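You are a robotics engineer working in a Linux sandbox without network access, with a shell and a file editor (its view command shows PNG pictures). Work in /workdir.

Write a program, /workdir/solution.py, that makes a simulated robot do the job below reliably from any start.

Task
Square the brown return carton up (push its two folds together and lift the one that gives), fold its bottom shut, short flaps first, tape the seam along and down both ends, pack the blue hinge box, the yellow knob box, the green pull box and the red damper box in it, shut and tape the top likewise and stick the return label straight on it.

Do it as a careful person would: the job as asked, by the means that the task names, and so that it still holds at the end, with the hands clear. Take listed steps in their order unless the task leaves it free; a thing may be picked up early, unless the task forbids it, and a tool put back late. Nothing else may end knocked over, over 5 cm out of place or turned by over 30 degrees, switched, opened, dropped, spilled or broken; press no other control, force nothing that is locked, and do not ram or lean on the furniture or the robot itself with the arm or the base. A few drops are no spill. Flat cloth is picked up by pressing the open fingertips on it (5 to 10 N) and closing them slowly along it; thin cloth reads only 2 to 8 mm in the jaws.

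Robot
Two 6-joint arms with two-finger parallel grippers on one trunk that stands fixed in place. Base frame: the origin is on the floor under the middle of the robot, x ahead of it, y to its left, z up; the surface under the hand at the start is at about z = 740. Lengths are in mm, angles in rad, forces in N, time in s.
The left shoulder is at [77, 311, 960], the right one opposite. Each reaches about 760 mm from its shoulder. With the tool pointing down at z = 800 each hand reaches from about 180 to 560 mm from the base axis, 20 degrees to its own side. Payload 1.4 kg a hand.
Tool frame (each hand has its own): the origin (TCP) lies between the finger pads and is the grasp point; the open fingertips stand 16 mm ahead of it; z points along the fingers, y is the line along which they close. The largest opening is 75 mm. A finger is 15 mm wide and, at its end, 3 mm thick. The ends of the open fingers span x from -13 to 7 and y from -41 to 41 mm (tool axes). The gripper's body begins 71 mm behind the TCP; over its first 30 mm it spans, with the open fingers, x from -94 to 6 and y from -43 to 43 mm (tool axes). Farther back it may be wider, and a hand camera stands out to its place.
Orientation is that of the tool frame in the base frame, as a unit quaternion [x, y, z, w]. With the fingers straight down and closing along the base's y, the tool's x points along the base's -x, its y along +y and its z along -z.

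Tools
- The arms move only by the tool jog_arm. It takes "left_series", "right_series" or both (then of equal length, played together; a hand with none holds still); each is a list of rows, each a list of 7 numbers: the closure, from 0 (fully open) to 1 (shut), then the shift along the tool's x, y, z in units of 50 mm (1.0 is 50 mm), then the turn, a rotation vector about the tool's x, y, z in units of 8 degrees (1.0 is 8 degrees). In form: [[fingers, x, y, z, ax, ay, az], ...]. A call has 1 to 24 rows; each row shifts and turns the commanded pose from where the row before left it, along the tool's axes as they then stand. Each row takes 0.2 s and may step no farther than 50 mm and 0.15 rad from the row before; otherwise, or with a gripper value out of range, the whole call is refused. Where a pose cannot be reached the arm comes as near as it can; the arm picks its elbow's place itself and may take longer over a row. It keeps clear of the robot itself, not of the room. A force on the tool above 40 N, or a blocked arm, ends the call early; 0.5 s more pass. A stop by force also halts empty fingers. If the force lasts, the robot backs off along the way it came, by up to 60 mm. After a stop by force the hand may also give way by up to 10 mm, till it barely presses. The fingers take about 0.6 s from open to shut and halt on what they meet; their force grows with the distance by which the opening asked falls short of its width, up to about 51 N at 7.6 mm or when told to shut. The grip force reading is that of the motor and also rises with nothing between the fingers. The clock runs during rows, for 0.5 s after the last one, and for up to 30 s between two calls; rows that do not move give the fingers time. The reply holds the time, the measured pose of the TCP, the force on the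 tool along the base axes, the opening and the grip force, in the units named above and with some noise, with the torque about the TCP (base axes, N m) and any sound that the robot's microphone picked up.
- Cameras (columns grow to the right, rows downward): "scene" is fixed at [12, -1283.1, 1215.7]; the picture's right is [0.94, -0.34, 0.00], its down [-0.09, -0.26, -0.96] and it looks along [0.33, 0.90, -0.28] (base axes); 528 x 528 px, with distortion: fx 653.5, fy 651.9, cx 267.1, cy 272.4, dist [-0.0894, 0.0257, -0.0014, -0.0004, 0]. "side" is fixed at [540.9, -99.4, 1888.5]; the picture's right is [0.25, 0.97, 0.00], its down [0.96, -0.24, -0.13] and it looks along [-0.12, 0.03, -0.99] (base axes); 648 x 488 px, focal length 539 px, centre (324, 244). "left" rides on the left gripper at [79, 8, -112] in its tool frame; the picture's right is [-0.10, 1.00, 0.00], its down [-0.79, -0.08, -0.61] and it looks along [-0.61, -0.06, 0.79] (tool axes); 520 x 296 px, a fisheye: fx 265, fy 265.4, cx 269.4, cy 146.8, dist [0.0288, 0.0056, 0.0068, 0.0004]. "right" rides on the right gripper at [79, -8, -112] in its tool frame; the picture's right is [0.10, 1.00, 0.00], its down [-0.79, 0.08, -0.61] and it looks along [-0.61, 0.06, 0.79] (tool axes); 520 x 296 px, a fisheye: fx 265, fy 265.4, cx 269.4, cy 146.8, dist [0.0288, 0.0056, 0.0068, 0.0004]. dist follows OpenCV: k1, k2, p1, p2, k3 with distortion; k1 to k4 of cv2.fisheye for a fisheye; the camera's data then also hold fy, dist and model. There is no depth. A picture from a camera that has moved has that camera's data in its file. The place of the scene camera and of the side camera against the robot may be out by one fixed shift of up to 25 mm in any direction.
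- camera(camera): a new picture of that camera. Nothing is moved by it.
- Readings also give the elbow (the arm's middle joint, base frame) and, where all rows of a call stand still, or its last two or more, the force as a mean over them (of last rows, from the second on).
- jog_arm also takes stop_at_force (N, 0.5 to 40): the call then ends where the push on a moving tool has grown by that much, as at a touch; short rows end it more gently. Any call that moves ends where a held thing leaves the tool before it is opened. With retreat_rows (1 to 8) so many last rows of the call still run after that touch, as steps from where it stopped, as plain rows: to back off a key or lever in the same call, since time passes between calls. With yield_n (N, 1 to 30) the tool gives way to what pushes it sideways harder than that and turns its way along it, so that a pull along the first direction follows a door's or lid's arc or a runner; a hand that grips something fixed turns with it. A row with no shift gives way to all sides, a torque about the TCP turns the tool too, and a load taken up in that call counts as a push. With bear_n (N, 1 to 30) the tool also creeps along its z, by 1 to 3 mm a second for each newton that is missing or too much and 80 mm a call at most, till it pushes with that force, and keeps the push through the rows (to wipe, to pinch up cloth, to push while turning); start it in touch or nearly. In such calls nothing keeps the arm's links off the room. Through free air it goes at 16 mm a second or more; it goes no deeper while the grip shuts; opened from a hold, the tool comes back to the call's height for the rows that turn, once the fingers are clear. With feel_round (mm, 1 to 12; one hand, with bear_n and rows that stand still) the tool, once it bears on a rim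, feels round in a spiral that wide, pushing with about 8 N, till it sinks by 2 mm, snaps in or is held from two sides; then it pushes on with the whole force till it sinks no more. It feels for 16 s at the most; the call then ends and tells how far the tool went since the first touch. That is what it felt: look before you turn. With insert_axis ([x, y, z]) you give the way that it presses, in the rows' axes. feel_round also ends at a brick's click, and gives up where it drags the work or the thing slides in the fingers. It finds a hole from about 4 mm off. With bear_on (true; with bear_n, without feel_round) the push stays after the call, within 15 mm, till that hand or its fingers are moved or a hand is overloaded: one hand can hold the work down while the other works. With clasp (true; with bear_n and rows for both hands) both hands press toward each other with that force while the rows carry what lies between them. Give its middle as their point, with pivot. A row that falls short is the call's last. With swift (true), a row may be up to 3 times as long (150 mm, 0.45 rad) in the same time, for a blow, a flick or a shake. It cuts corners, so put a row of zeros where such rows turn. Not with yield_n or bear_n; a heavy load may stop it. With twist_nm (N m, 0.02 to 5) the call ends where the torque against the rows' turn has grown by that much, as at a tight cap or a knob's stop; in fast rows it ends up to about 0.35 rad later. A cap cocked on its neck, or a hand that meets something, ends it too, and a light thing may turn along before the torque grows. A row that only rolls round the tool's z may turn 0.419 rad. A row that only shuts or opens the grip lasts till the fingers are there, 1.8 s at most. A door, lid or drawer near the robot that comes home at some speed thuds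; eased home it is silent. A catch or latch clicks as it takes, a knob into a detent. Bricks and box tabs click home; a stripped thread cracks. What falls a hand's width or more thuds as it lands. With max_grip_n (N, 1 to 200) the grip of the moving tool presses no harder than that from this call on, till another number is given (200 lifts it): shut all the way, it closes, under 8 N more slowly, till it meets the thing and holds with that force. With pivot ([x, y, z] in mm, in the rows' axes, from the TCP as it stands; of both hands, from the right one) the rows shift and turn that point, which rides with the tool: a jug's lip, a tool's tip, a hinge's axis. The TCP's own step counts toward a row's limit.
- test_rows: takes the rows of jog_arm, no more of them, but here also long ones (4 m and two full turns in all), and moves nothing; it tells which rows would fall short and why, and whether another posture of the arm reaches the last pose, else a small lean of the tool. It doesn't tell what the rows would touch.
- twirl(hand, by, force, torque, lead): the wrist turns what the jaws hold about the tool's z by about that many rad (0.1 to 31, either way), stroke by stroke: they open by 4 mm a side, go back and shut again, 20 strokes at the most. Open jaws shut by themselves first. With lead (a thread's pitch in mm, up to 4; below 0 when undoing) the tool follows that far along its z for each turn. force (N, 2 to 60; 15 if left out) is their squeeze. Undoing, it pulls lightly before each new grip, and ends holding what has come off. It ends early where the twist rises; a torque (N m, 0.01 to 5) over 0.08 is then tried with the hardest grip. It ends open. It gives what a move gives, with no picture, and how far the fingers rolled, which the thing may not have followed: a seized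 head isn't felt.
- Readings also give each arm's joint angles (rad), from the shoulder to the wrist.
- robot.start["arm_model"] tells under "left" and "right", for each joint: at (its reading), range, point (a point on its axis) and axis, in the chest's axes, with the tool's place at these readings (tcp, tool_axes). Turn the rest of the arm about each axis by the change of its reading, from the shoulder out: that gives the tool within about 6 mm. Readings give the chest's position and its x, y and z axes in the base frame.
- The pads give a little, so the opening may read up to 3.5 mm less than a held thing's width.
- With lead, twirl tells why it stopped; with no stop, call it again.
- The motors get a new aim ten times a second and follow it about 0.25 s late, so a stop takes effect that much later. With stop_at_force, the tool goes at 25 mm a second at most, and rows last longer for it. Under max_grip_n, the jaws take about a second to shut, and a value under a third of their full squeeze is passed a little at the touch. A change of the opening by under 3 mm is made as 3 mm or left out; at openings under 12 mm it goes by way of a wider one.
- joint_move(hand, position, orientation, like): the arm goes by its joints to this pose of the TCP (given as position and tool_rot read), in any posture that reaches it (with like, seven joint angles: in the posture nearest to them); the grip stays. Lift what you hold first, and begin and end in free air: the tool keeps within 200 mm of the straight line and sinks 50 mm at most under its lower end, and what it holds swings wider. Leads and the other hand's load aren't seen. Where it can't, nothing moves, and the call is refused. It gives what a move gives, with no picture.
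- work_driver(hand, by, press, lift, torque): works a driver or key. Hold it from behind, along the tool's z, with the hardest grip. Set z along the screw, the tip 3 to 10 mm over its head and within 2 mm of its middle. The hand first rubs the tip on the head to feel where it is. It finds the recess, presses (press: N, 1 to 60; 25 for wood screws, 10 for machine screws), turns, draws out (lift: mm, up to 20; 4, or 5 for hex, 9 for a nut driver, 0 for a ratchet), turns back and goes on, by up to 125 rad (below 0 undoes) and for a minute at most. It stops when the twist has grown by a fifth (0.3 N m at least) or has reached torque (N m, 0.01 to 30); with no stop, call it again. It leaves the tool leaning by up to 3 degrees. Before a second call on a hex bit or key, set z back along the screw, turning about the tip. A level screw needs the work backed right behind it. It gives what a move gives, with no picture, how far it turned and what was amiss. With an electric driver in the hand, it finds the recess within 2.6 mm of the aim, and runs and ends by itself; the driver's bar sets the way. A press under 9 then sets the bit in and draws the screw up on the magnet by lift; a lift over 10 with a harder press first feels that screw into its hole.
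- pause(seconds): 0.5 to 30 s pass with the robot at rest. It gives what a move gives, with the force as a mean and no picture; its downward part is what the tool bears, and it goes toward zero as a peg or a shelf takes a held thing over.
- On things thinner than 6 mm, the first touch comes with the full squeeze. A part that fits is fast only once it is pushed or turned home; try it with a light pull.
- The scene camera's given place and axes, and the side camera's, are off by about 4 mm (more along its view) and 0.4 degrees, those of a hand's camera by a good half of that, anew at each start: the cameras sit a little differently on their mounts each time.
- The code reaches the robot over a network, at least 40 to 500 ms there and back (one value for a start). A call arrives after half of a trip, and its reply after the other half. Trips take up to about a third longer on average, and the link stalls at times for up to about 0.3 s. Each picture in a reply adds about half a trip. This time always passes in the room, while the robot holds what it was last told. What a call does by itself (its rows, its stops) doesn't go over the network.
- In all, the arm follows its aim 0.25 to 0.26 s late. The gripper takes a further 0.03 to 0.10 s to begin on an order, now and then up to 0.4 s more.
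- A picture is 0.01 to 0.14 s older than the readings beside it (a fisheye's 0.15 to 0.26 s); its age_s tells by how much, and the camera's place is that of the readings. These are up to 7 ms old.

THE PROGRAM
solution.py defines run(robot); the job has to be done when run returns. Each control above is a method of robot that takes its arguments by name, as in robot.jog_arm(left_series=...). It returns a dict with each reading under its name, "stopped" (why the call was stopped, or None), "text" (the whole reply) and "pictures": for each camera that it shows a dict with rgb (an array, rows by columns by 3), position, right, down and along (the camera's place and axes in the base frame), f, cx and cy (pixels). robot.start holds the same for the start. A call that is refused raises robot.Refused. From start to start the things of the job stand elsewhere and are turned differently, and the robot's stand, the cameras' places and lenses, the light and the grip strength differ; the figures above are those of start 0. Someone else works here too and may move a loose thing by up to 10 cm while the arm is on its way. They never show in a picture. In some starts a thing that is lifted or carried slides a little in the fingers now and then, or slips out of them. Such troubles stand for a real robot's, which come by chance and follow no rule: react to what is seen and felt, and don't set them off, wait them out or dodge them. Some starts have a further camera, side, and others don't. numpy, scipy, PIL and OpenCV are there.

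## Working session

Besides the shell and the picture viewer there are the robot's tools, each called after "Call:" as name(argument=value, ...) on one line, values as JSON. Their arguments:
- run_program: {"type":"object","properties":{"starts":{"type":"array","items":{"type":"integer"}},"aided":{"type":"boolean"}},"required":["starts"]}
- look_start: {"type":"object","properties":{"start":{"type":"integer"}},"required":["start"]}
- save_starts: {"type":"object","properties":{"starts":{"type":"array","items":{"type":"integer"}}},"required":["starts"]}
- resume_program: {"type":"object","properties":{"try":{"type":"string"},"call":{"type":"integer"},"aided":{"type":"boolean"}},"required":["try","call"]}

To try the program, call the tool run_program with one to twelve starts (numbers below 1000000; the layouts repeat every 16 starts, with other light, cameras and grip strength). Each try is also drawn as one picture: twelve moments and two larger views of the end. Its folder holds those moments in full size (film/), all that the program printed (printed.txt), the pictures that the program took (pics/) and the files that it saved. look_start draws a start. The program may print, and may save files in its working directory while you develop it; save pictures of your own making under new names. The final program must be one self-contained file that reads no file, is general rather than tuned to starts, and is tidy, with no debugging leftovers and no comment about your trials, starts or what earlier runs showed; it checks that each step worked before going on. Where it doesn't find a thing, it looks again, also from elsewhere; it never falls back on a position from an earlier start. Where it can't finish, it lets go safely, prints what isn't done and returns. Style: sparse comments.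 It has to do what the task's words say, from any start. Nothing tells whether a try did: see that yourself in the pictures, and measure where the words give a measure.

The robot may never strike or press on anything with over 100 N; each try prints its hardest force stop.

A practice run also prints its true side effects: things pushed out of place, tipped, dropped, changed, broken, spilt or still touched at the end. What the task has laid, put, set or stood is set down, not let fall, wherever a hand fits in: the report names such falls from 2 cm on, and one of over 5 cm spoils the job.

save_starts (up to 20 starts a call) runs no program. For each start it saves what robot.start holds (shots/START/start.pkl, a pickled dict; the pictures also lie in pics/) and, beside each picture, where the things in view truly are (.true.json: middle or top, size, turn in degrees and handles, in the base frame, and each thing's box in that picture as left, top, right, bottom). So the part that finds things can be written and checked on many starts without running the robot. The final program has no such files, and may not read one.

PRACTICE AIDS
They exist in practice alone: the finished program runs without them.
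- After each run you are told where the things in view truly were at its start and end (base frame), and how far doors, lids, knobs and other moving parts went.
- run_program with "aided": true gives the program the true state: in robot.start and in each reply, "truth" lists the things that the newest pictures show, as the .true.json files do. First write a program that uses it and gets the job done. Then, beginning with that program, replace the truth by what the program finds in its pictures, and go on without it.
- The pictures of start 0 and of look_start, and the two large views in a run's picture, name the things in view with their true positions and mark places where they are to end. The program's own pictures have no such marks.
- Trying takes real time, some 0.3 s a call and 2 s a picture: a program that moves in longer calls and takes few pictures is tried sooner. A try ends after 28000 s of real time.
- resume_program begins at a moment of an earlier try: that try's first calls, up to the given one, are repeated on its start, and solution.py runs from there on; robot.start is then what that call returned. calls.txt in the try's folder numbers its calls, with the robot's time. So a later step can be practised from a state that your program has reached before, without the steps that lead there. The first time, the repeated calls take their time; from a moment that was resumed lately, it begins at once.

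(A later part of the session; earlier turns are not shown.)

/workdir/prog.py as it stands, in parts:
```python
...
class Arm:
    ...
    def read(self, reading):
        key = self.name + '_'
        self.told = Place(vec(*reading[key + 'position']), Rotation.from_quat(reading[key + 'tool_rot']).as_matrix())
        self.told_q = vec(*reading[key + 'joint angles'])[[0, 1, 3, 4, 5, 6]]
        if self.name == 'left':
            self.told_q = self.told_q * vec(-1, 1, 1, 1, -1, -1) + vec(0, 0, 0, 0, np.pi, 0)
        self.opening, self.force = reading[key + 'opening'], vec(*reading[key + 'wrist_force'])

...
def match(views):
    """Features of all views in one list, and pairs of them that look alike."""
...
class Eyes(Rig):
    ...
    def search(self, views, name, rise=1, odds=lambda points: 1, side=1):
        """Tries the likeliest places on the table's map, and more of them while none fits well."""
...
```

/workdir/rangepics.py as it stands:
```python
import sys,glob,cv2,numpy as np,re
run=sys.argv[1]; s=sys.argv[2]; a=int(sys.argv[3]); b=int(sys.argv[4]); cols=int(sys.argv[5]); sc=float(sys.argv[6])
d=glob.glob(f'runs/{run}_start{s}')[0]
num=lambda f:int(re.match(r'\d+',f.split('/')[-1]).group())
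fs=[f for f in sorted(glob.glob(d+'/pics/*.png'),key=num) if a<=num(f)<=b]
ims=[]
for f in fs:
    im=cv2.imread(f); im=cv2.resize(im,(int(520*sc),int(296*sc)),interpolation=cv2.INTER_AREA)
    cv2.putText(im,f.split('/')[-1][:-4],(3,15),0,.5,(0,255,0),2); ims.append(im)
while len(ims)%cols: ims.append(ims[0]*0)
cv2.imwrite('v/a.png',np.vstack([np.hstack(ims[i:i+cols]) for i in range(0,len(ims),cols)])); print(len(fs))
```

```bash
cd /workdir && python3 - <<'E'
import re
for s in (141,144,147):
    L=open(f'runs/137_start{s}/calls.txt').read().split('\n')
    print(s,len(L),L[0][:200])
import glob
for s in (141,144,147):
    print(s,len(glob.glob(f'runs/137_start{s}/pics/*.png')))
E
cat runs/137_start147/pics/$(ls runs/137_start147/pics | grep json | tail -1); echo; ls runs/137_start147/pics | grep png | sort -n | tr '\n' ' ' | cut -c1-3000
```

```text
141 1299 1 3.3 s jog_arm
144 1462 1 2.2 s jog_arm
147 675 1 3.6 s jog_arm
141 300
144 307
147 165
{"position": [431.4, -367.6, 1138.1], "right": [-0.9031, -0.2534, -0.3466], "down": [-0.429, 0.5038, 0.7497], "along": [-0.0153, 0.8258, -0.5637], "f": 265.0, "cx": 269.4, "cy": 146.8, "fy": 265.4, "dist": [0.0288, 0.0056, 0.0068, 0.0004], "model": "fisheye", "age_s": 0.243}
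000_left.png 000_right.png 000_scene.png 000_side.png 006_left.png 010_left.png 013_left.png 017_left.png 020_left.png 024_left.png 028_left.png 031_left.png 035_left.png 038_left.png 042_left.png 045_left.png 049_left.png 052_left.png 056_left.png 059_left.png 063_left.png 066_left.png 071_right.png 075_right.png 078_right.png 082_right.png 085_right.png 089_right.png 092_right.png 096_right.png 099_right.png 103_right.png 106_right.png 110_right.png 113_right.png 117_right.png 120_right.png 124_right.png 127_right.png 132_right.png 137_right.png 140_right.png 144_right.png 147_right.png 150_right.png 157_right.png 169_left.png 173_left.png 177_right.png 181_right.png 192_left.png 196_left.png 200_right.png 204_right.png 208_left.png 210_right.png 242_left.png 245_left.png 249_left.png 253_right.png 256_right.png 259_right.png 274_left.png 277_left.png 280_left.png 284_right.png 288_right.png 291_right.png 305_left.png 308_left.png 311_left.png 315_right.png 319_right.png 322_right.png 367_left.png 370_left.png 373_left.png 378_right.png 381_right.png 384_right.png 387_right.png 390_right.png 393_right.png 396_right.png 400_right.png 406_right.png 411_right.png 432_left.png 435_left.png 438_left.png 442_right.png 445_right.png 449_right.png 452_right.png 455_right.png 458_right.png 461_right.png 464_right.png 467_right.png 471_right.png 474_right.png 477_right.png 480_right.png 483_right.png 486_right.png 489_right.png 492_right.png 495_right.png 499_right.png 502_right.png 505_right.png 515_left.png 518_left.png 521_left.png 526_right.png 529_right.png 532_right.png 535_right.png 538_right.png 541_right.png 544_right.png 547_right.png 550_right.png 553_right.png 557_right.png 560_right.png 563_right.png 566_right.png 569_right.png 572_right.png 575_right.png 578_right.png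 581_right.png 584_right.png 588_right.png 598_left.png 601_left.png 604_left.png 608_right.png 611_right.png 614_right.png 618_right.png 621_right.png 624_right.png 627_right.png 630_right.png 633_right.png 636_right.png 639_right.png 642_right.png 645_right.png 649_right.png 652_right.png 655_right.png 658_right.png 661_right.png 664_right.png 668_right.png 671_right.png 682_left.png 685_left.png 688_left.png 692_right.png 695_right.png 698_right.png 
```

View /workdir/runs/137_start147/film.png

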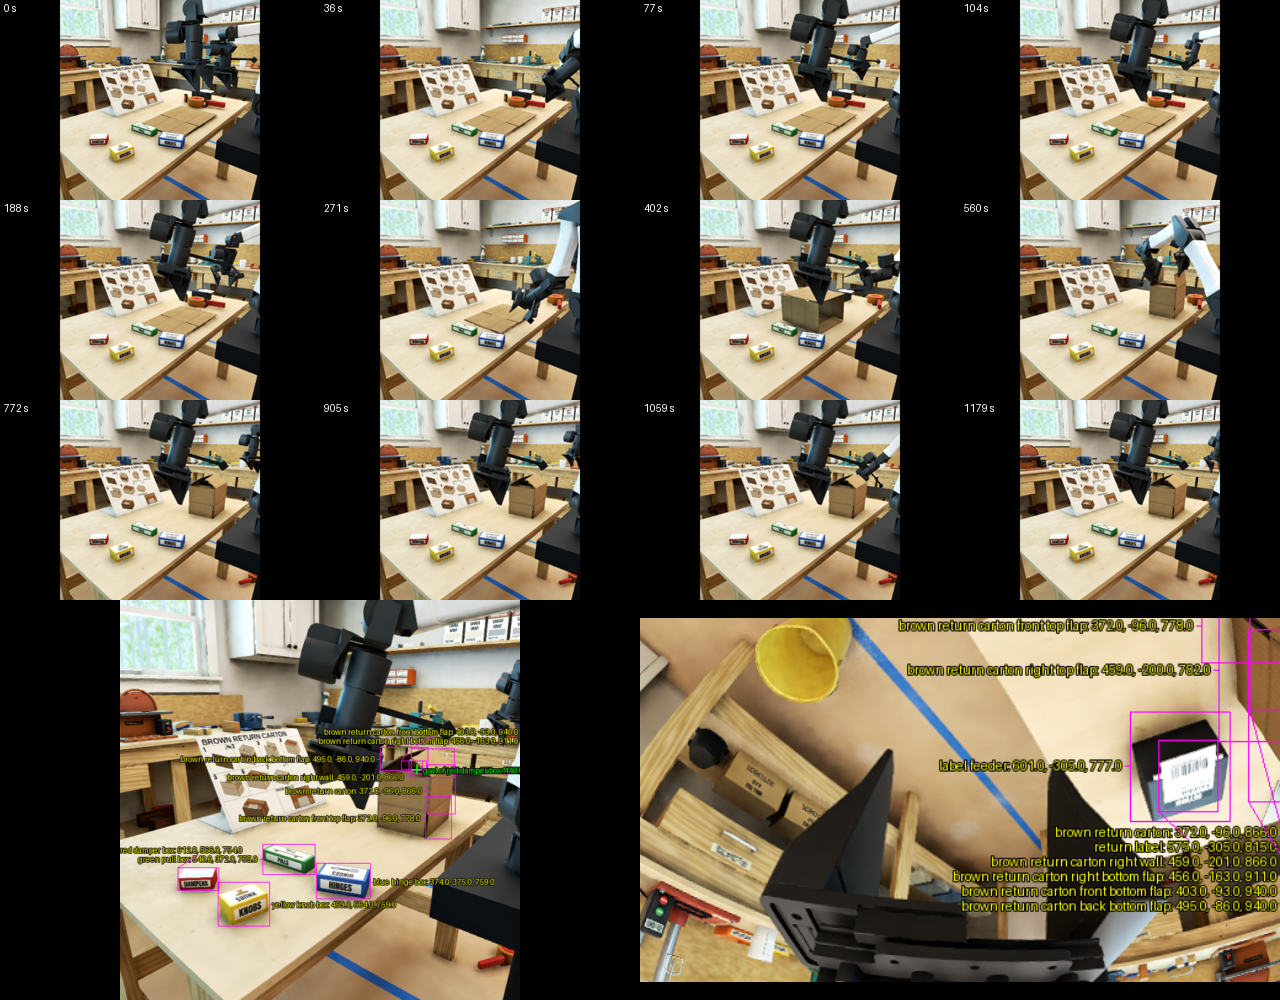

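```bash
cd /workdir && sed -n 355,425p runs/137_start147/calls.txt | tr '\n' ';' ; python3 rangepics.py 137 147 373 411 3 1.0
```

```text
355 657.8 s jog_arm;356 658.8 s pause;357 658.8 s camera;358 660.7 s jog_arm;359 661.4 s jog_arm;360 662.2 s jog_arm;361 663.3 s jog_arm;362 664.4 s pause;363 664.5 s camera;364 666.6 s jog_arm;365 672.2 s jog_arm;366 674.6 s jog_arm;367 675.6 s pause;368 675.6 s camera;369 679.7 s jog_arm;370 682.0 s jog_arm;371 683.8 s jog_arm;372 685.0 s jog_arm;373 685.9 s jog_arm;374 687.1 s jog_arm;375 688.1 s jog_arm;376 689.1 s jog_arm;377 690.8 s jog_arm;378 691.5 s joint_move;379 692.3 s jog_arm;380 694.1 s jog_arm;381 694.8 s joint_move;382 696.1 s jog_arm;383 697.6 s jog_arm;384 701.0 s jog_arm;385 705.0 s jog_arm;386 708.7 s jog_arm;387 709.7 s pause;388 709.8 s camera;389 711.6 s jog_arm;390 712.6 s pause;391 712.7 s camera;392 716.7 s jog_arm;393 717.7 s pause;394 717.8 s camera;395 721.6 s jog_arm;396 724.0 s jog_arm;397 725.1 s pause;398 725.1 s camera;399 728.7 s jog_arm;400 729.8 s pause;401 729.8 s camera;402 731.2 s jog_arm;403 732.2 s pause;404 732.3 s camera;405 743.5 s jog_arm;406 744.5 s pause;407 744.5 s camera;408 746.4 s jog_arm;409 747.4 s pause;410 747.5 s camera;411 751.1 s jog_arm;412 752.1 s pause;413 752.2 s camera;414 754.2 s jog_arm;415 755.2 s pause;416 755.3 s camera;417 764.0 s jog_arm;418 765.1 s pause;419 765.1 s camera;420 766.7 s jog_arm;421 767.8 s pause;422 767.8 s camera;423 771.8 s jog_arm;424 772.9 s pause;425 772.9 s camera;11
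```

View /workdir/v/a.png

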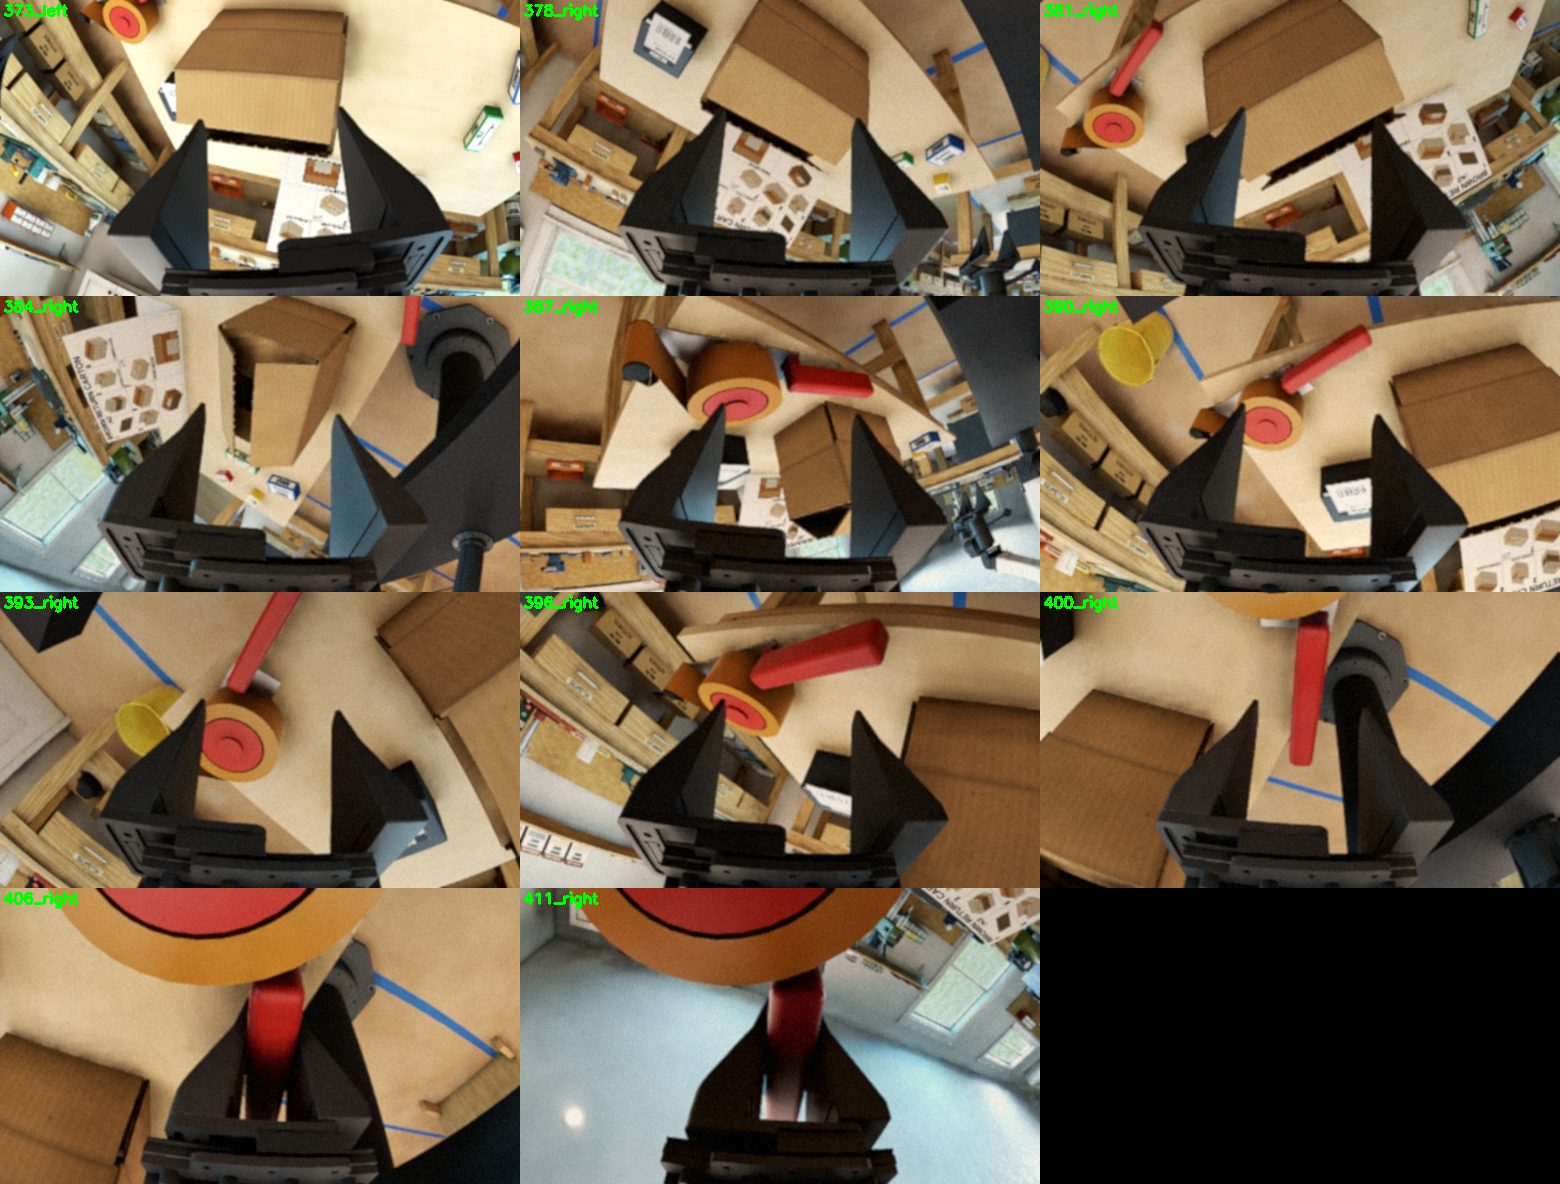

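```bash
cd /workdir && cat stub_probe.py; grep -n joint_move runs/137_start144/calls.txt | tr '\n' ';'; echo; grep joint_move runs/137_start141/calls.txt | tr '\n' ';'; echo; grep joint_move runs/137_start147/calls.txt | tr '\n' ';'; echo; for s in 137 138 139 140 142 143 145 146 148; do echo $s $(grep joint_move runs/137_start$s/calls.txt | cut -d' ' -f1| tr '\n' ' '); done; cat dev.py; cat mk_final.py
```

```text
import pickle
def run(robot):
    out = [robot.start]
    robot.pause(seconds=.5)
    for c in ('scene', 'right', 'left'):
        out.append(robot.camera(camera=c))
    pickle.dump(out, open('probe.pkl', 'wb'))
1319:1319 2138.3 s joint_move;1375:1375 2234.2 s joint_move;
967 1943.3 s joint_move;970 1947.4 s joint_move;
378 691.5 s joint_move;381 694.8 s joint_move;
137 1123 1126
138
139
140
142 135 165 1183 1246
143 426 429 432 539 541 543 550 552 554 563 662 664 666 673 675
145
146
148
"""Development harness: logging, checkpoints, truth."""
import sys,pickle,os,glob,time,traceback
sys.path.insert(0,'/workdir')
import prog
from prog import *
np.set_printoptions(precision=1,suppress=True,linewidth=200)
I=lambda v: np.round(v).astype(int)
CAL={12:[-1.1,.14,.6,.95,-1.82,.4, .1,-.1,1.1,1.2,1.3,-4.8]}
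STD=[h+'_'+k for h in ('left','right') for k in ('position','tool_rot','wrist_force','torque','opening','gripper_force','joint angles','elbow')]+['stopped','clock','chest position','chest axes','text','pictures','truth','sound']
NAME={'carton':'carton','gun':'red tape gun','feeder':'label feeder','label':'return label','blue':'blue hinge box','yellow':'yellow knob box','green':'green pull box','red':'red damper box'}
def shell_truth(T,h,lying):
    m=(T['carton']['centre']+T['back wall']['centre'])/2; yaw=wrap(T['carton']['yaw']+90,180); c=place(*m[:2],0,yaw)
    if lying: c=Place(c(-(76-(h-101))/2,0,0),c.R)
    end='bottom' if h==LEGS else 'top'; A=[]
    for side in (FAR,LEFT,NEAR,RIGHT):
        dirn=c.R@turn(Z,side)@X
        if lying: A.append(0); continue
        k=max((k for k in T if k.endswith(end+' flap')),key=lambda k:(T[k]['centre']-m)@dirn); A.append(T[k]['now'])
    o=c.local(T['back wall']['centre'])-c.local(T['carton']['centre']); o=o*np.sign(o[2 if lying else 0])
    return np.r_[c.p[:2],yaw,deg(np.arcsin(np.clip(o[1]/153.5,-1,1))),A]
class Dev:
    n=0; W=place(0,0,0);  quiet=False; clock=0; keep=False
    def say(s,*a):
        with open('log.txt','a') as f: print(*a,file=f)
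    def note(s,*a): s.say(f'[{s.n} {s.clock:.0f}s]',*a)
    def call(s,control,**args):
        r=super().call(control,**args); s.n+=1; s.clock=r.get('clock',s.clock); s.take(r)
        if control=='camera' and s.keep:
            c=dict(r['pictures'][args['camera']]); c.update(cam=args['camera'],n=s.n,truth=r.get('truth'))
            pickle.dump(c,open(f'shot_{s.n:04d}_{c["cam"]}.pkl','wb'))
        extra=[f'{k[:70]}: {str(v)[:110]}' for k,v in r.items() if k not in STD and not any(w in k for w in ('allow a turn','taken','mean force','stops so far','stopped in')) and control!='camera']
        if extra or r.get('stopped'): s.note(r.get('stopped') or '',*extra)
        if r.get('stopped') and 'held thing' not in r['stopped'] or 'thud' in str(r.get('heard')):
            for a in s.arms: a.name in str(r.get("stopped")) and s.note("  at",a.name[0],I(deg(a.q)),'p',I(a.pose.p),'told',I(a.told.p),'sent',I(a.sent.p),'F',I(a.force),'o',round(a.opening))
            if s.T: s.tell()
        return r
    def take(s,r):
        if not hasattr(s,'T'): s.T={}
        for t in r.get('truth') or []:
            t=dict(t)
            for k in ('centre','top','pivot','handles'):
                if k in t: t[k]=s.W(np.array(t[k],float))
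            if 'yaw' in t: t['yaw']=round(t['yaw']+s.W.yaw,1)
            s.T[t['name'].replace('brown return ','').replace('carton ','')]=t
    def st(s,tag,*arms):
        for a in arms: s.note(tag,a.name[0],I(a.pose(a.aim.at)),'miss',I(s.miss(a)),I(deg(rotvec(a.aim.R@a.pose.R.T))),'F',I(a.force),'o',round(a.opening))
    def tell(s,*names,cam='scene',tag=''):
        if not s.T: return
        if cam: s.keep=True; s.call('camera',camera=cam); s.keep=False
        c=s.T['carton']; o=f"{tag} carton {I(c['centre'])} yaw {c['yaw']:.0f} tilt {c['tilt']} |"
        for n,t in sorted(s.T.items()):
            if 'now' in t and n!='back wall' and abs(t['now'])>.9: o+=' '+''.join(w[0] for w in n.split()[:2])+' %.0f'%t['now']
        for n in names:
            n=next((k for k in s.T if k.startswith(n+' ') and k.endswith('box')),n)
            if n in s.T: o+=f" | {n} {I(s.T[n]['centre'])} {s.T[n].get('yaw')} {s.T[n].get('tilt')}"
        s.note(o)
    def save(s,name):
        s.wait(.5); d={k:v for k,v in s.__dict__.items() if k not in ('robot','put_back')}
        pickle.dump(d,open(f'ck_{name}.pkl','wb')); s.note('CHECKPOINT',name)
    def load(s,run,name):
        s.__dict__.update(pickle.load(open(glob.glob(f'/workdir/runs/{run}*/ck_{name}.pkl')[0],'rb')))
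        if 'flaps' in s.__dict__ and 'shorts' not in s.__dict__: s.longs,s.shorts=s.flaps[::2],s.flaps[1::2]
    def align(s):
        if not s.T: return
        ns=['carton',*BOXES]; A=np.array([s.places[n].p[:2] for n in ns]); B=np.array([s.T[NAME[n]]['centre'][:2] for n in ns])
        k=norm(A-B,axis=1)<30; A,B=A[k],B[k]
        a,b=A-A.mean(0),B-B.mean(0); th=deg(np.arctan2(np.sum(b[:,0]*a[:,1]-b[:,1]*a[:,0]),np.sum(a*b)))
        s.W=Place(np.r_[A.mean(0),0]-turn(Z,th)@np.r_[B.mean(0),0],turn(Z,th)); T=list(s.T.values()); s.take(dict(truth=T))
        s.note('survey',I(s.W.p),round(th,1),*[f'{n} {s.err(n,s.places[n])} q{q*100:.0f}' for n,q in zip(LOOKS,s.qualities)])
    def err(s,n,spot):
        t=s.T.get(NAME[n])
        return I(np.r_[(spot.p-t['centre'])[:2],wrap(spot.yaw-t['yaw'],180 if n in BOXES else 360)]) if t else ''
    def report(s,name,views,spot,q):
        s.note('found',name,I(np.r_[spot.p[:2],spot.yaw]),'err',s.err(name.split()[0],spot),f'q{q*100:.0f}'); s.dump(name,views)
    def report_shell(s,views,x,q,h,lying,shorts,longs):
        s.note('shell',I(x),'err',I(x-shell_truth(s.T,h,lying)) if 'back wall' in s.T else '',f'q{q*100:.0f}')
        s.dump('lying' if lying else 'rim',views,height=h,short=shorts[0],long=longs[0],shorts=shorts,longs=longs,x=x,q=q)
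    def report_slide(s,name,held,view,x,q):
        t=s.T.get(NAME[name]); hand=view.arm.pose
        s.note('slide',name,I(x),'true',I(held.local(hand.local(t['centre']))) if t else '',f'q{q*100:.0f}'); s.dump('slide_'+name,[view],held=held,hand=hand)
    def report_label(s,views,x,q):
        s.note('label',I(x),'err',s.err('label',place(x[0],x[1],0,x[2])),f'q{q*100:.0f}'); s.dump('label',views,x=x)
    def dump(s,name,views,**k):
        for v in views: v.__dict__.pop('tone',None)
        pickle.dump(dict(views=views,T=s.T,room=s.room,places=s.places,table=s.table,carton=getattr(s,'carton',None),**k),open(f'views_{s.n:04d}_{name.replace(" ","_")}.pkl','wb'))
def guard(job,f):
    try: f(job)
    except Exception: job.note(traceback.format_exc()[-900:])
import glob,re,sys,ast
src=''.join(open(f).read() for f in sorted(glob.glob('/workdir/src/[a-y]_*.py')))
dev=re.compile(r"\s*self\.(note|st|tell|dump|report|report_shell|report_label|report_slide|qualities\.append)\(")
out=[l for l in src.split('\n') if not dev.match(l)]
src='\n'.join(out).replace('self.table, self.places, self.qualities = place(x, y, 0, yaw), {}, []','self.table, self.places = place(x, y, 0, yaw), {}')
src=src.replace("except Miss as miss:","except Miss:")
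ast.parse(src); assert not re.search(r'\bI\(|scene',src)
open('/workdir/final.py','w').write(src)
```

View /workdir/runs/137_start144/film.png

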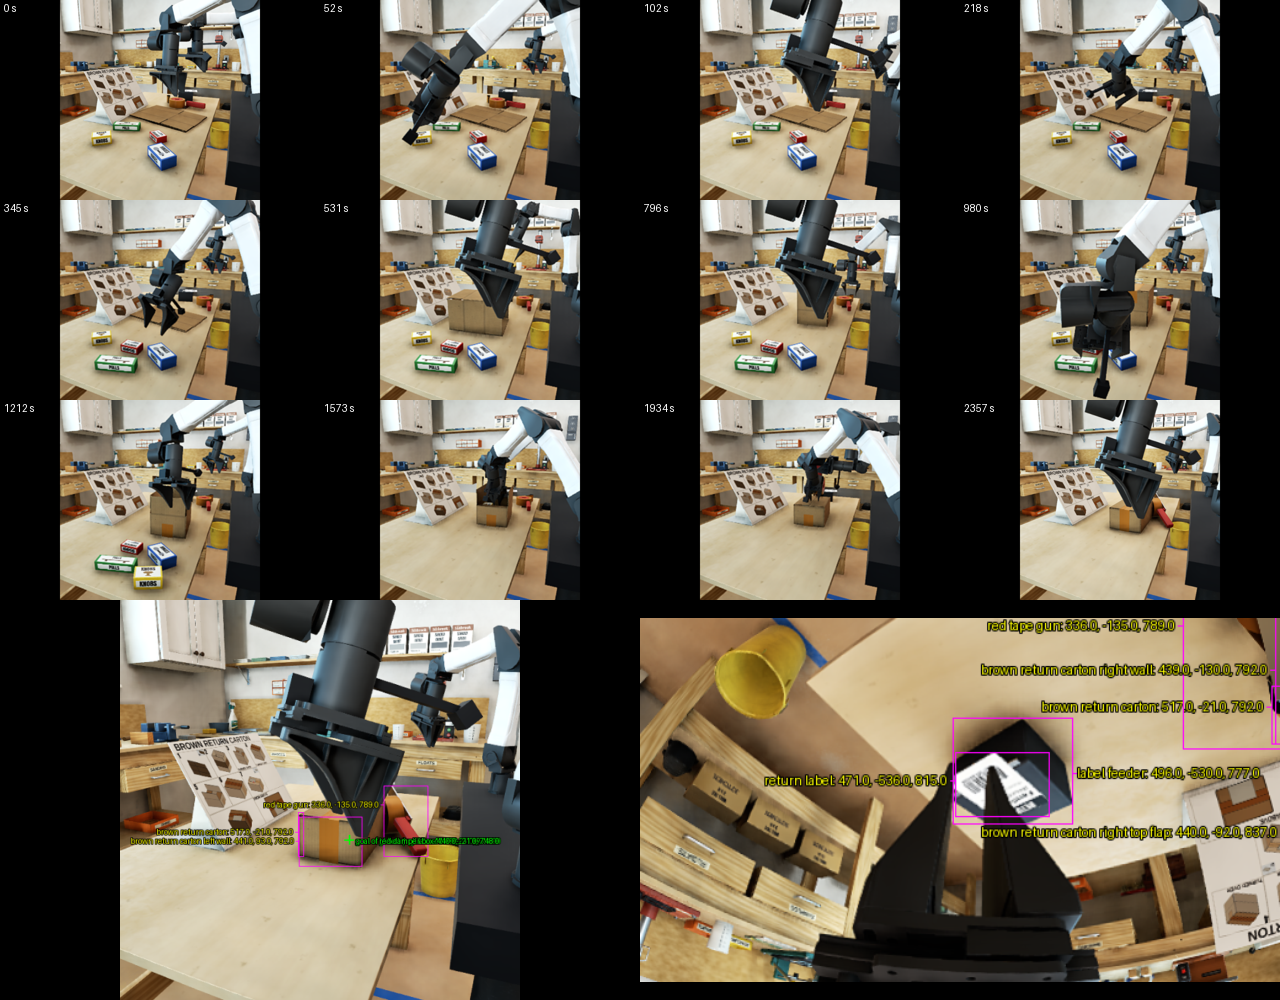

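```bash
cd /workdir && sed -n 1300,1385p runs/137_start144/calls.txt | sed 's/ s / /;s/jog_arm/j/;s/pause/p/;s/camera/CAM/' | tr '\n' ';'; ls runs/137_start144/pics | grep png | sort -n | tail -52 | tr '\n' ' '; python3 rangepics.py 137 144 1330 1470 5 .62
```

```text
1300 2114.0 j;1301 2115.0 p;1302 2115.1 CAM;1303 2116.9 j;1304 2118.0 p;1305 2118.0 CAM;1306 2123.5 j;1307 2124.6 p;1308 2124.7 CAM;1309 2126.5 j;1310 2127.2 j;1311 2128.0 j;1312 2129.0 j;1313 2130.0 p;1314 2130.1 CAM;1315 2132.3 j;1316 2135.5 j;1317 2136.8 j;1318 2137.5 j;1319 2138.3 joint_move;1320 2139.9 j;1321 2141.0 p;1322 2141.0 CAM;1323 2143.0 j;1324 2144.1 p;1325 2144.2 CAM;1326 2147.0 j;1327 2148.0 p;1328 2148.1 CAM;1329 2152.9 j;1330 2154.0 p;1331 2154.1 CAM;1332 2160.7 j;1333 2161.8 p;1334 2161.9 CAM;1335 2163.7 j;1336 2164.7 p;1337 2164.8 CAM;1338 2167.8 j;1339 2168.9 p;1340 2168.9 CAM;1341 2171.0 j;1342 2172.0 p;1343 2172.1 CAM;1344 2174.3 j;1345 2175.4 p;1346 2175.4 CAM;1347 2187.4 j;1348 2188.5 p;1349 2188.6 CAM;1350 2191.0 j;1351 2192.0 p;1352 2192.1 CAM;1353 2195.4 j;1354 2196.5 p;1355 2196.6 CAM;1356 2198.6 j;1357 2199.6 p;1358 2199.7 CAM;1359 2204.5 j;1360 2205.5 p;1361 2205.6 CAM;1362 2208.7 j;1363 2209.8 p;1364 2209.8 CAM;1365 2213.7 j;1366 2214.7 p;1367 2214.8 CAM;1368 2217.4 j;1369 2218.4 p;1370 2218.5 CAM;1371 2222.4 j;1372 2223.4 p;1373 2223.6 CAM;1374 2228.0 j;1375 2234.2 joint_move;1376 2234.9 j;1377 2236.7 j;1378 2237.5 j;1379 2239.3 j;1380 2240.3 j;1381 2241.2 j;1382 2243.8 j;1383 2244.9 p;1384 2244.9 CAM;1385 2246.4 j;1350_left.png 1354_right.png 1357_right.png 1360_right.png 1363_right.png 1366_right.png 1369_right.png 1372_right.png 1375_right.png 1381_right.png 1389_right.png 1393_right.png 1396_right.png 1399_right.png 1402_right.png 1405_right.png 1408_right.png 1411_right.png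 1414_right.png 1417_right.png 1420_right.png 1423_right.png 1426_right.png 1429_right.png 1432_right.png 1435_right.png 1438_right.png 1441_right.png 1452_left.png 1455_left.png 1458_left.png 1463_right.png 1466_right.png 1469_right.png 1472_right.png 1475_right.png 1478_right.png 1481_right.png 1484_right.png 1487_right.png 1490_right.png 1493_right.png 1496_right.png 1499_right.png 1502_right.png 1505_right.png 1508_right.png 1511_right.png 1514_right.png 1517_right.png 1520_right.png 1523_right.png 37
```

View /workdir/v/a.png

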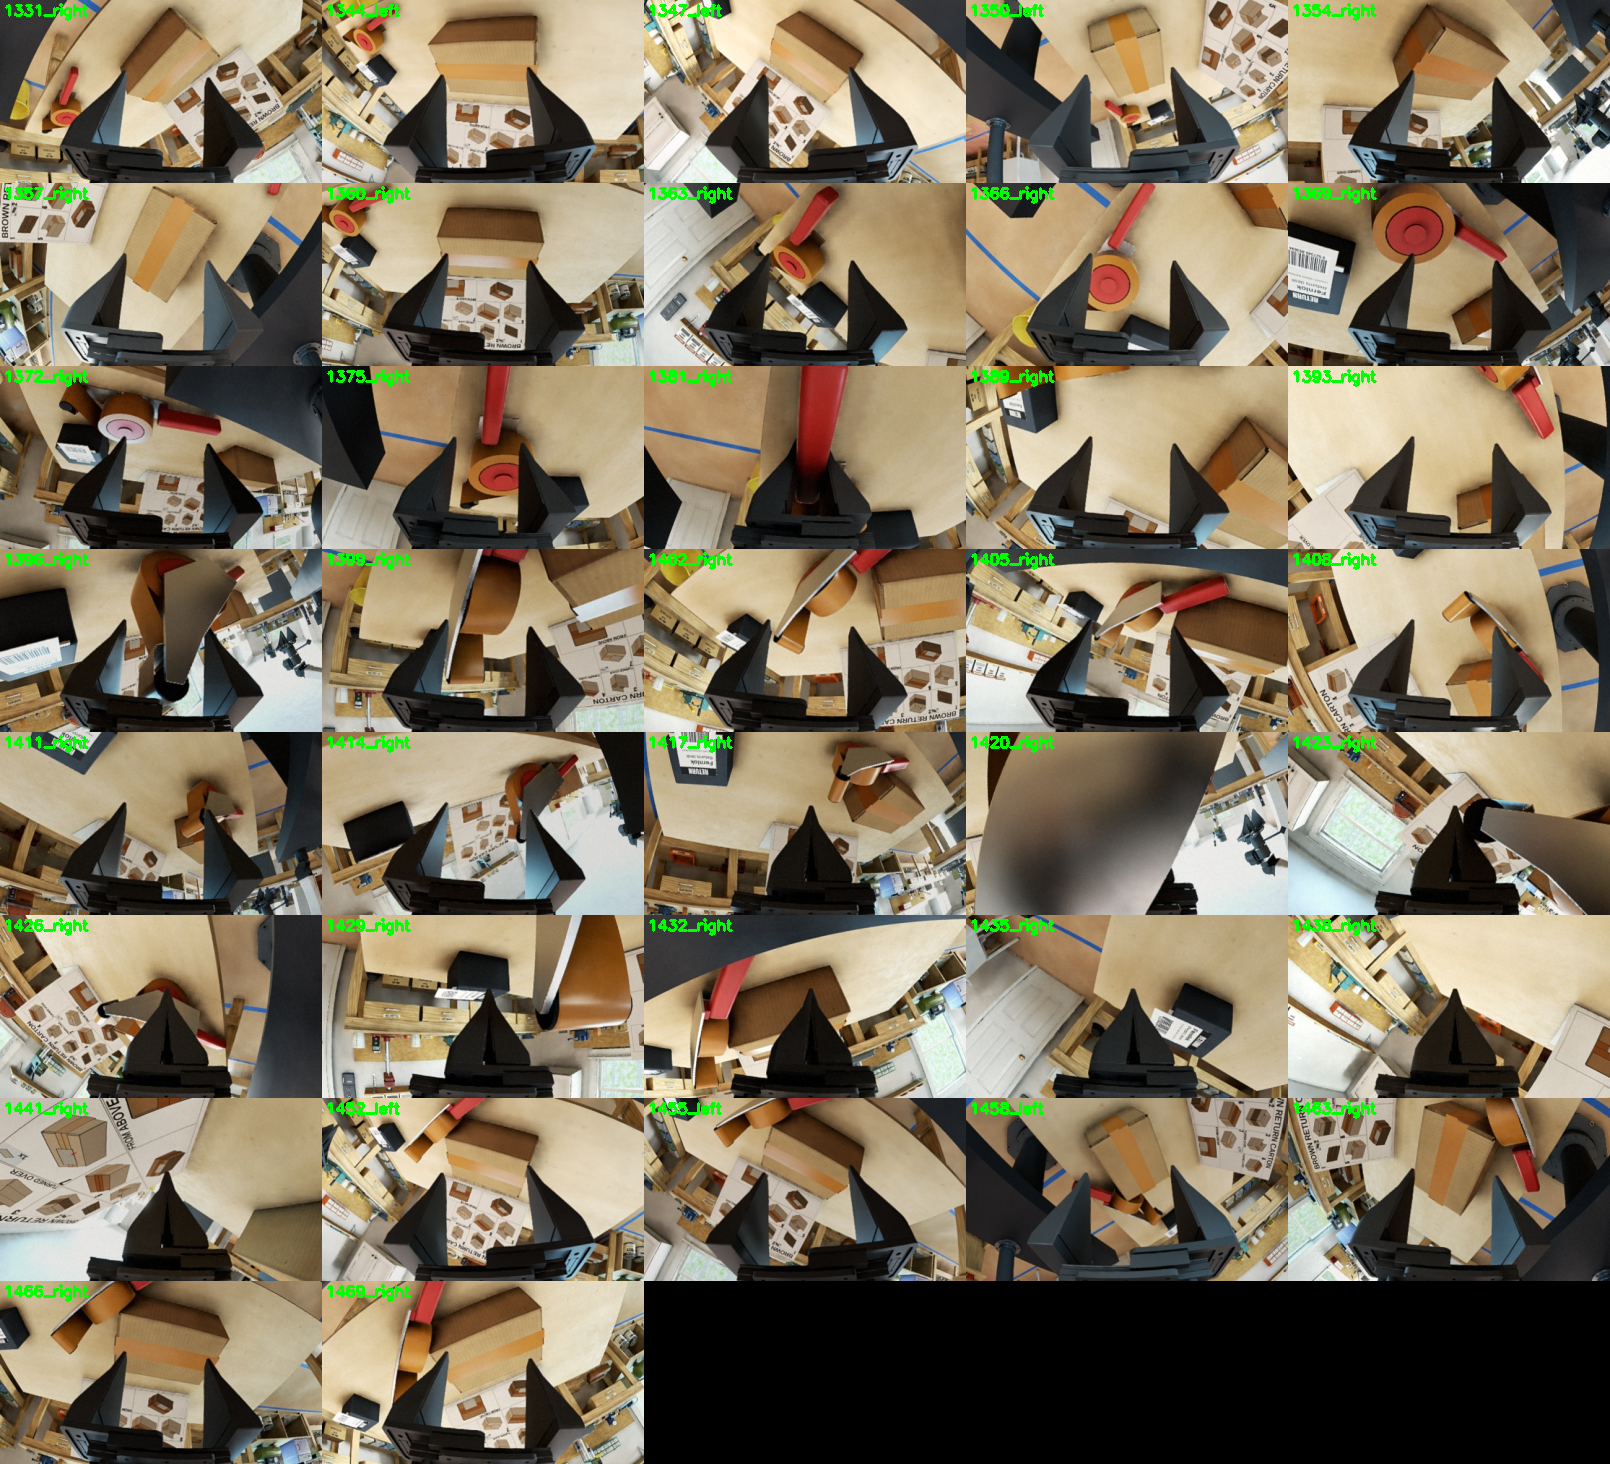

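```bash
cd /workdir && python3 - <<'E'
import glob,re
tot=0
for d in sorted(glob.glob('runs/*')):
    run=int(d.split('/')[1][:3])
    if run<83: continue
    try: L=open(d+'/log.txt').read().split('\n')
    except: continue
    ck='-'; last=None
    for i,l in enumerate(L):
        if 'CHECKPOINT' in l: ck=l.split()[-1]
        if ' gun r ' in l: last=l[:12]
        if 'right hand): the held thing left' in l and ('MISS' in l or 'TROUBLE' in l):
            nxt=next((m for m in L[i:i+25] if 'found gun' in m),'')
            print(d[5:],ck,'grip',last,'slip',l[:12],re.search(r'row \d+',l).group(),l.split()[2],'|',re.sub(' +',' ',nxt)[:70])
E
python3 - <<'E'
import glob
for d in sorted(glob.glob('/workdir/runs/1[1-3][457 2]_*')):
    if d.split('/')[-1][:3] in('114','122','135','137'):
        j=[l.split()[0] for l in open(d+'/calls.txt') if 'joint_move' in l]
        if j: print(d.split('/')[-1],int(d.split('start')[-1])%16,' '.join(j))
E
```

```text
088_start46 long2 grip [1028 2032s] slip [1032 2041s] row 18 MISS | [1047 2064s] found gun [ 319 -509 -90] err [-14 -94 -11] q26
107_start62 long grip [347 661s] g slip [365 689s] T row 1 TROUBLE | [411 771s] found gun [ 338 -500 120] err [-58 78 -17] q12
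111_start62 - grip [386 796s] g slip [395 825s] M row 19 MISS | [410 843s] found gun [ 427 -399 -23] err [ 9 17 -2] q39
118_start87 freed grip [1290 2115s] slip [1293 2118s] row 7 MISS | [1308 2137s] found gun [ 320 -391 -83] err [1 0 0] q83
133_start110 freed grip [1242 2277s] slip [1247 2288s] row 4 MISS | [1262 2312s] found gun [ 514 -254 0] err [0 0 0] q58
136_start128 long grip [466 962s] g slip [469 966s] M row 7 MISS | [484 989s] found gun [ 307 -396 -84] err [-1 0 0] q86
136_start132 survey grip [132 215s] g slip [137 221s] M row 8 MISS | [152 239s] found gun [ 467 -204 10] err [-2 -1 0] q78
114_start73 9 746 807
114_start78 14 1101
114_start79 15 1174
114_start80 0 1158
114_start82 2 759 802 888 933
122_start100 4 923 924 2225 2228 2266 2269 2306 2309 2346 2349
122_start90 10 139 170
122_start92 12 778 865
122_start95 15 429 432 435 1121 1179 1181 1185 1260
135_start119 7 1003 1121
135_start120 8 1095
137_start137 9 1123 1126
137_start141 13 967 970
137_start142 14 135 165 1183 1246
137_start143 15 426 429 432 539 541 543 550 552 554 563 662 664 666 673 675
137_start144 0 1319 1375
137_start147 3 378 381
```

```bash
cd /workdir && sed -n 935,985p runs/137_start141/calls.txt | sed 's/ s / /;s/jog_arm/j/;s/pause/p/;s/camera/CAM/' | tr '\n' ';'; ls runs/137_start141/pics | grep png | sort -n | awk -F_ '$1>960 && $1<1060' | tr '\n' ' '; python3 rangepics.py 137 141 965 1045 5 .62
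```

```text
935 1894.9 j;936 1896.2 p;937 1896.5 CAM;938 1899.6 j;939 1901.0 p;940 1901.4 CAM;941 1903.4 j;942 1904.7 p;943 1905.0 CAM;944 1907.5 j;945 1908.8 p;946 1909.1 CAM;947 1912.5 j;948 1913.7 p;949 1914.1 CAM;950 1915.5 j;951 1916.5 j;952 1917.6 j;953 1919.0 j;954 1921.8 j;955 1923.5 j;956 1929.0 j;957 1930.2 j;958 1931.7 p;959 1932.0 CAM;960 1933.8 j;961 1934.8 j;962 1937.6 j;963 1938.6 j;964 1939.6 j;965 1941.2 j;966 1942.3 j;967 1943.3 joint_move;968 1944.4 j;969 1946.4 j;970 1947.4 joint_move;971 1948.5 j;972 1950.5 j;973 1951.7 j;974 1956.9 j;975 1959.5 j;976 1960.8 p;977 1961.1 CAM;978 1963.1 j;979 1964.4 p;980 1964.7 CAM;981 1968.7 j;982 1970.0 p;983 1970.3 CAM;984 1974.9 j;985 1979.8 j;968_left.png 981_left.png 984_left.png 987_left.png 991_right.png 994_right.png 997_right.png 1002_left.png 1005_left.png 1008_left.png 1011_left.png 1014_left.png 1024_left.png 1042_left.png 1045_left.png 1048_left.png 1052_right.png 1055_right.png 1058_right.png 15
```

View /workdir/v/a.png

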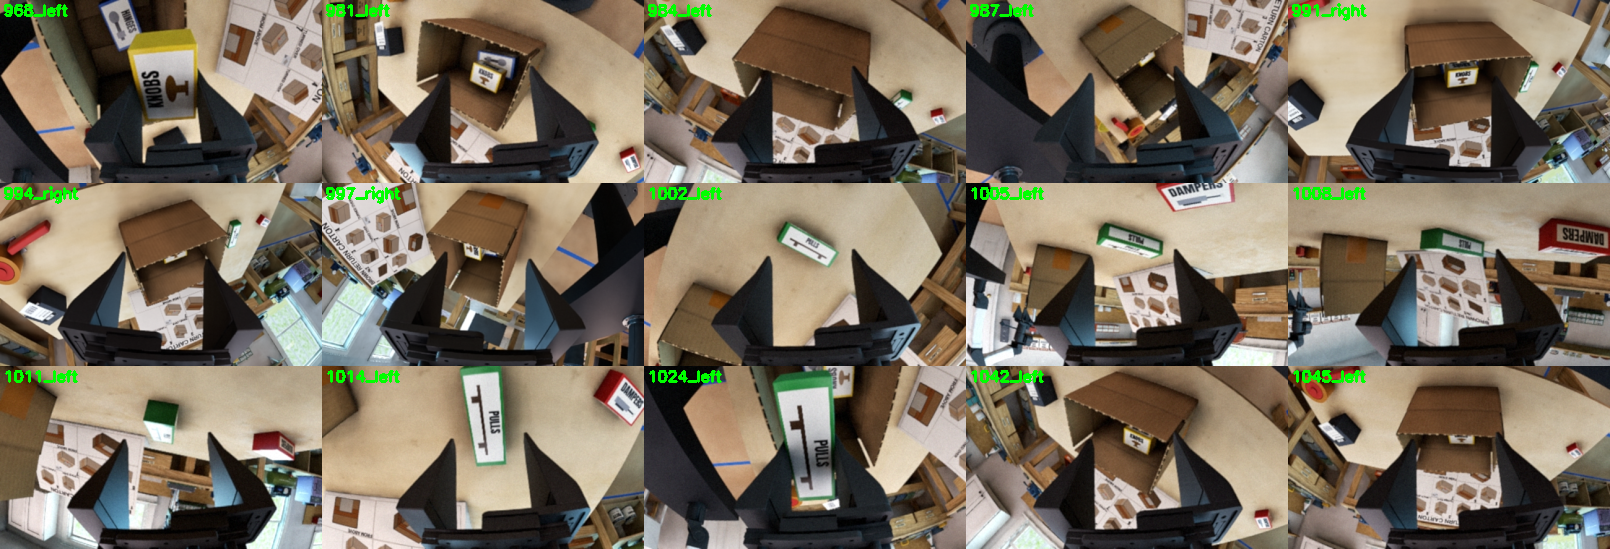

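```bash
cd /workdir && ls runs/137_start141/pics | grep png | sort -n | awk -F_ '$1>880 && $1<970' | tr '\n' ' '; python3 - <<'E'
import cv2,numpy as np,glob,re
d='runs/137_start141/pics/'
num=lambda f:int(re.match(r'\d+',f.split('/')[-1]).group())
fs=[f for f in sorted(glob.glob(d+'*.png'),key=num) if 905<=num(f)<=945 or num(f) in (968,981,991,1024,1042,1055)]
ims=[]
for f in fs:
    im=cv2.imread(f); im=(255*(im/255.)**.7).astype('uint8'); cv2.putText(im,f.split('/')[-1][:-4],(3,15),0,.5,(0,255,0),2); ims.append(im)
while len(ims)%3: ims.append(ims[0]*0)
cv2.imwrite('v/a.png',np.vstack([np.hstack(ims[i:i+3]) for i in range(0,len(ims),3)])); print(len(fs))
E
grep -n "SLOTS =" -B2 -A3 src/*.py | cut -c1-220
```

```text
883_left.png 897_left.png 900_left.png 903_left.png 907_right.png 910_right.png 913_right.png 926_left.png 929_left.png 932_left.png 936_right.png 939_right.png 942_right.png 947_left.png 950_left.png 953_left.png 956_left.png 959_left.png 968_left.png 15
src/h_job.py-3-LOW_TIP, PIN_TIP = vec(0, -39, 16), vec(0, -3, 15)
src/h_job.py-4-# Where each box goes in the carton, and by what angle the hand leans in to clear the wall there.
src/h_job.py:5:SLOTS = {'blue': (33, 12, 9, 10), 'yellow': (34, 12, 47, 10), 'green': (-31, 12, 7, -6), 'red': (-31, 12, 37, -6)}
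src/h_job.py-6-LEG, END = 58, HALF_L + ROLLER_RADIUS
src/h_job.py-7-ALOFT = Aim(vec(330, 560, 1150), down(35, 50))
src/h_job.py-8-TAPE_SPOTS = [place(433, y, TABLE, yaw) for y, yaw in ((-85, 5), (-75, 6), (-65, 7), (-55, 7.5))]
```

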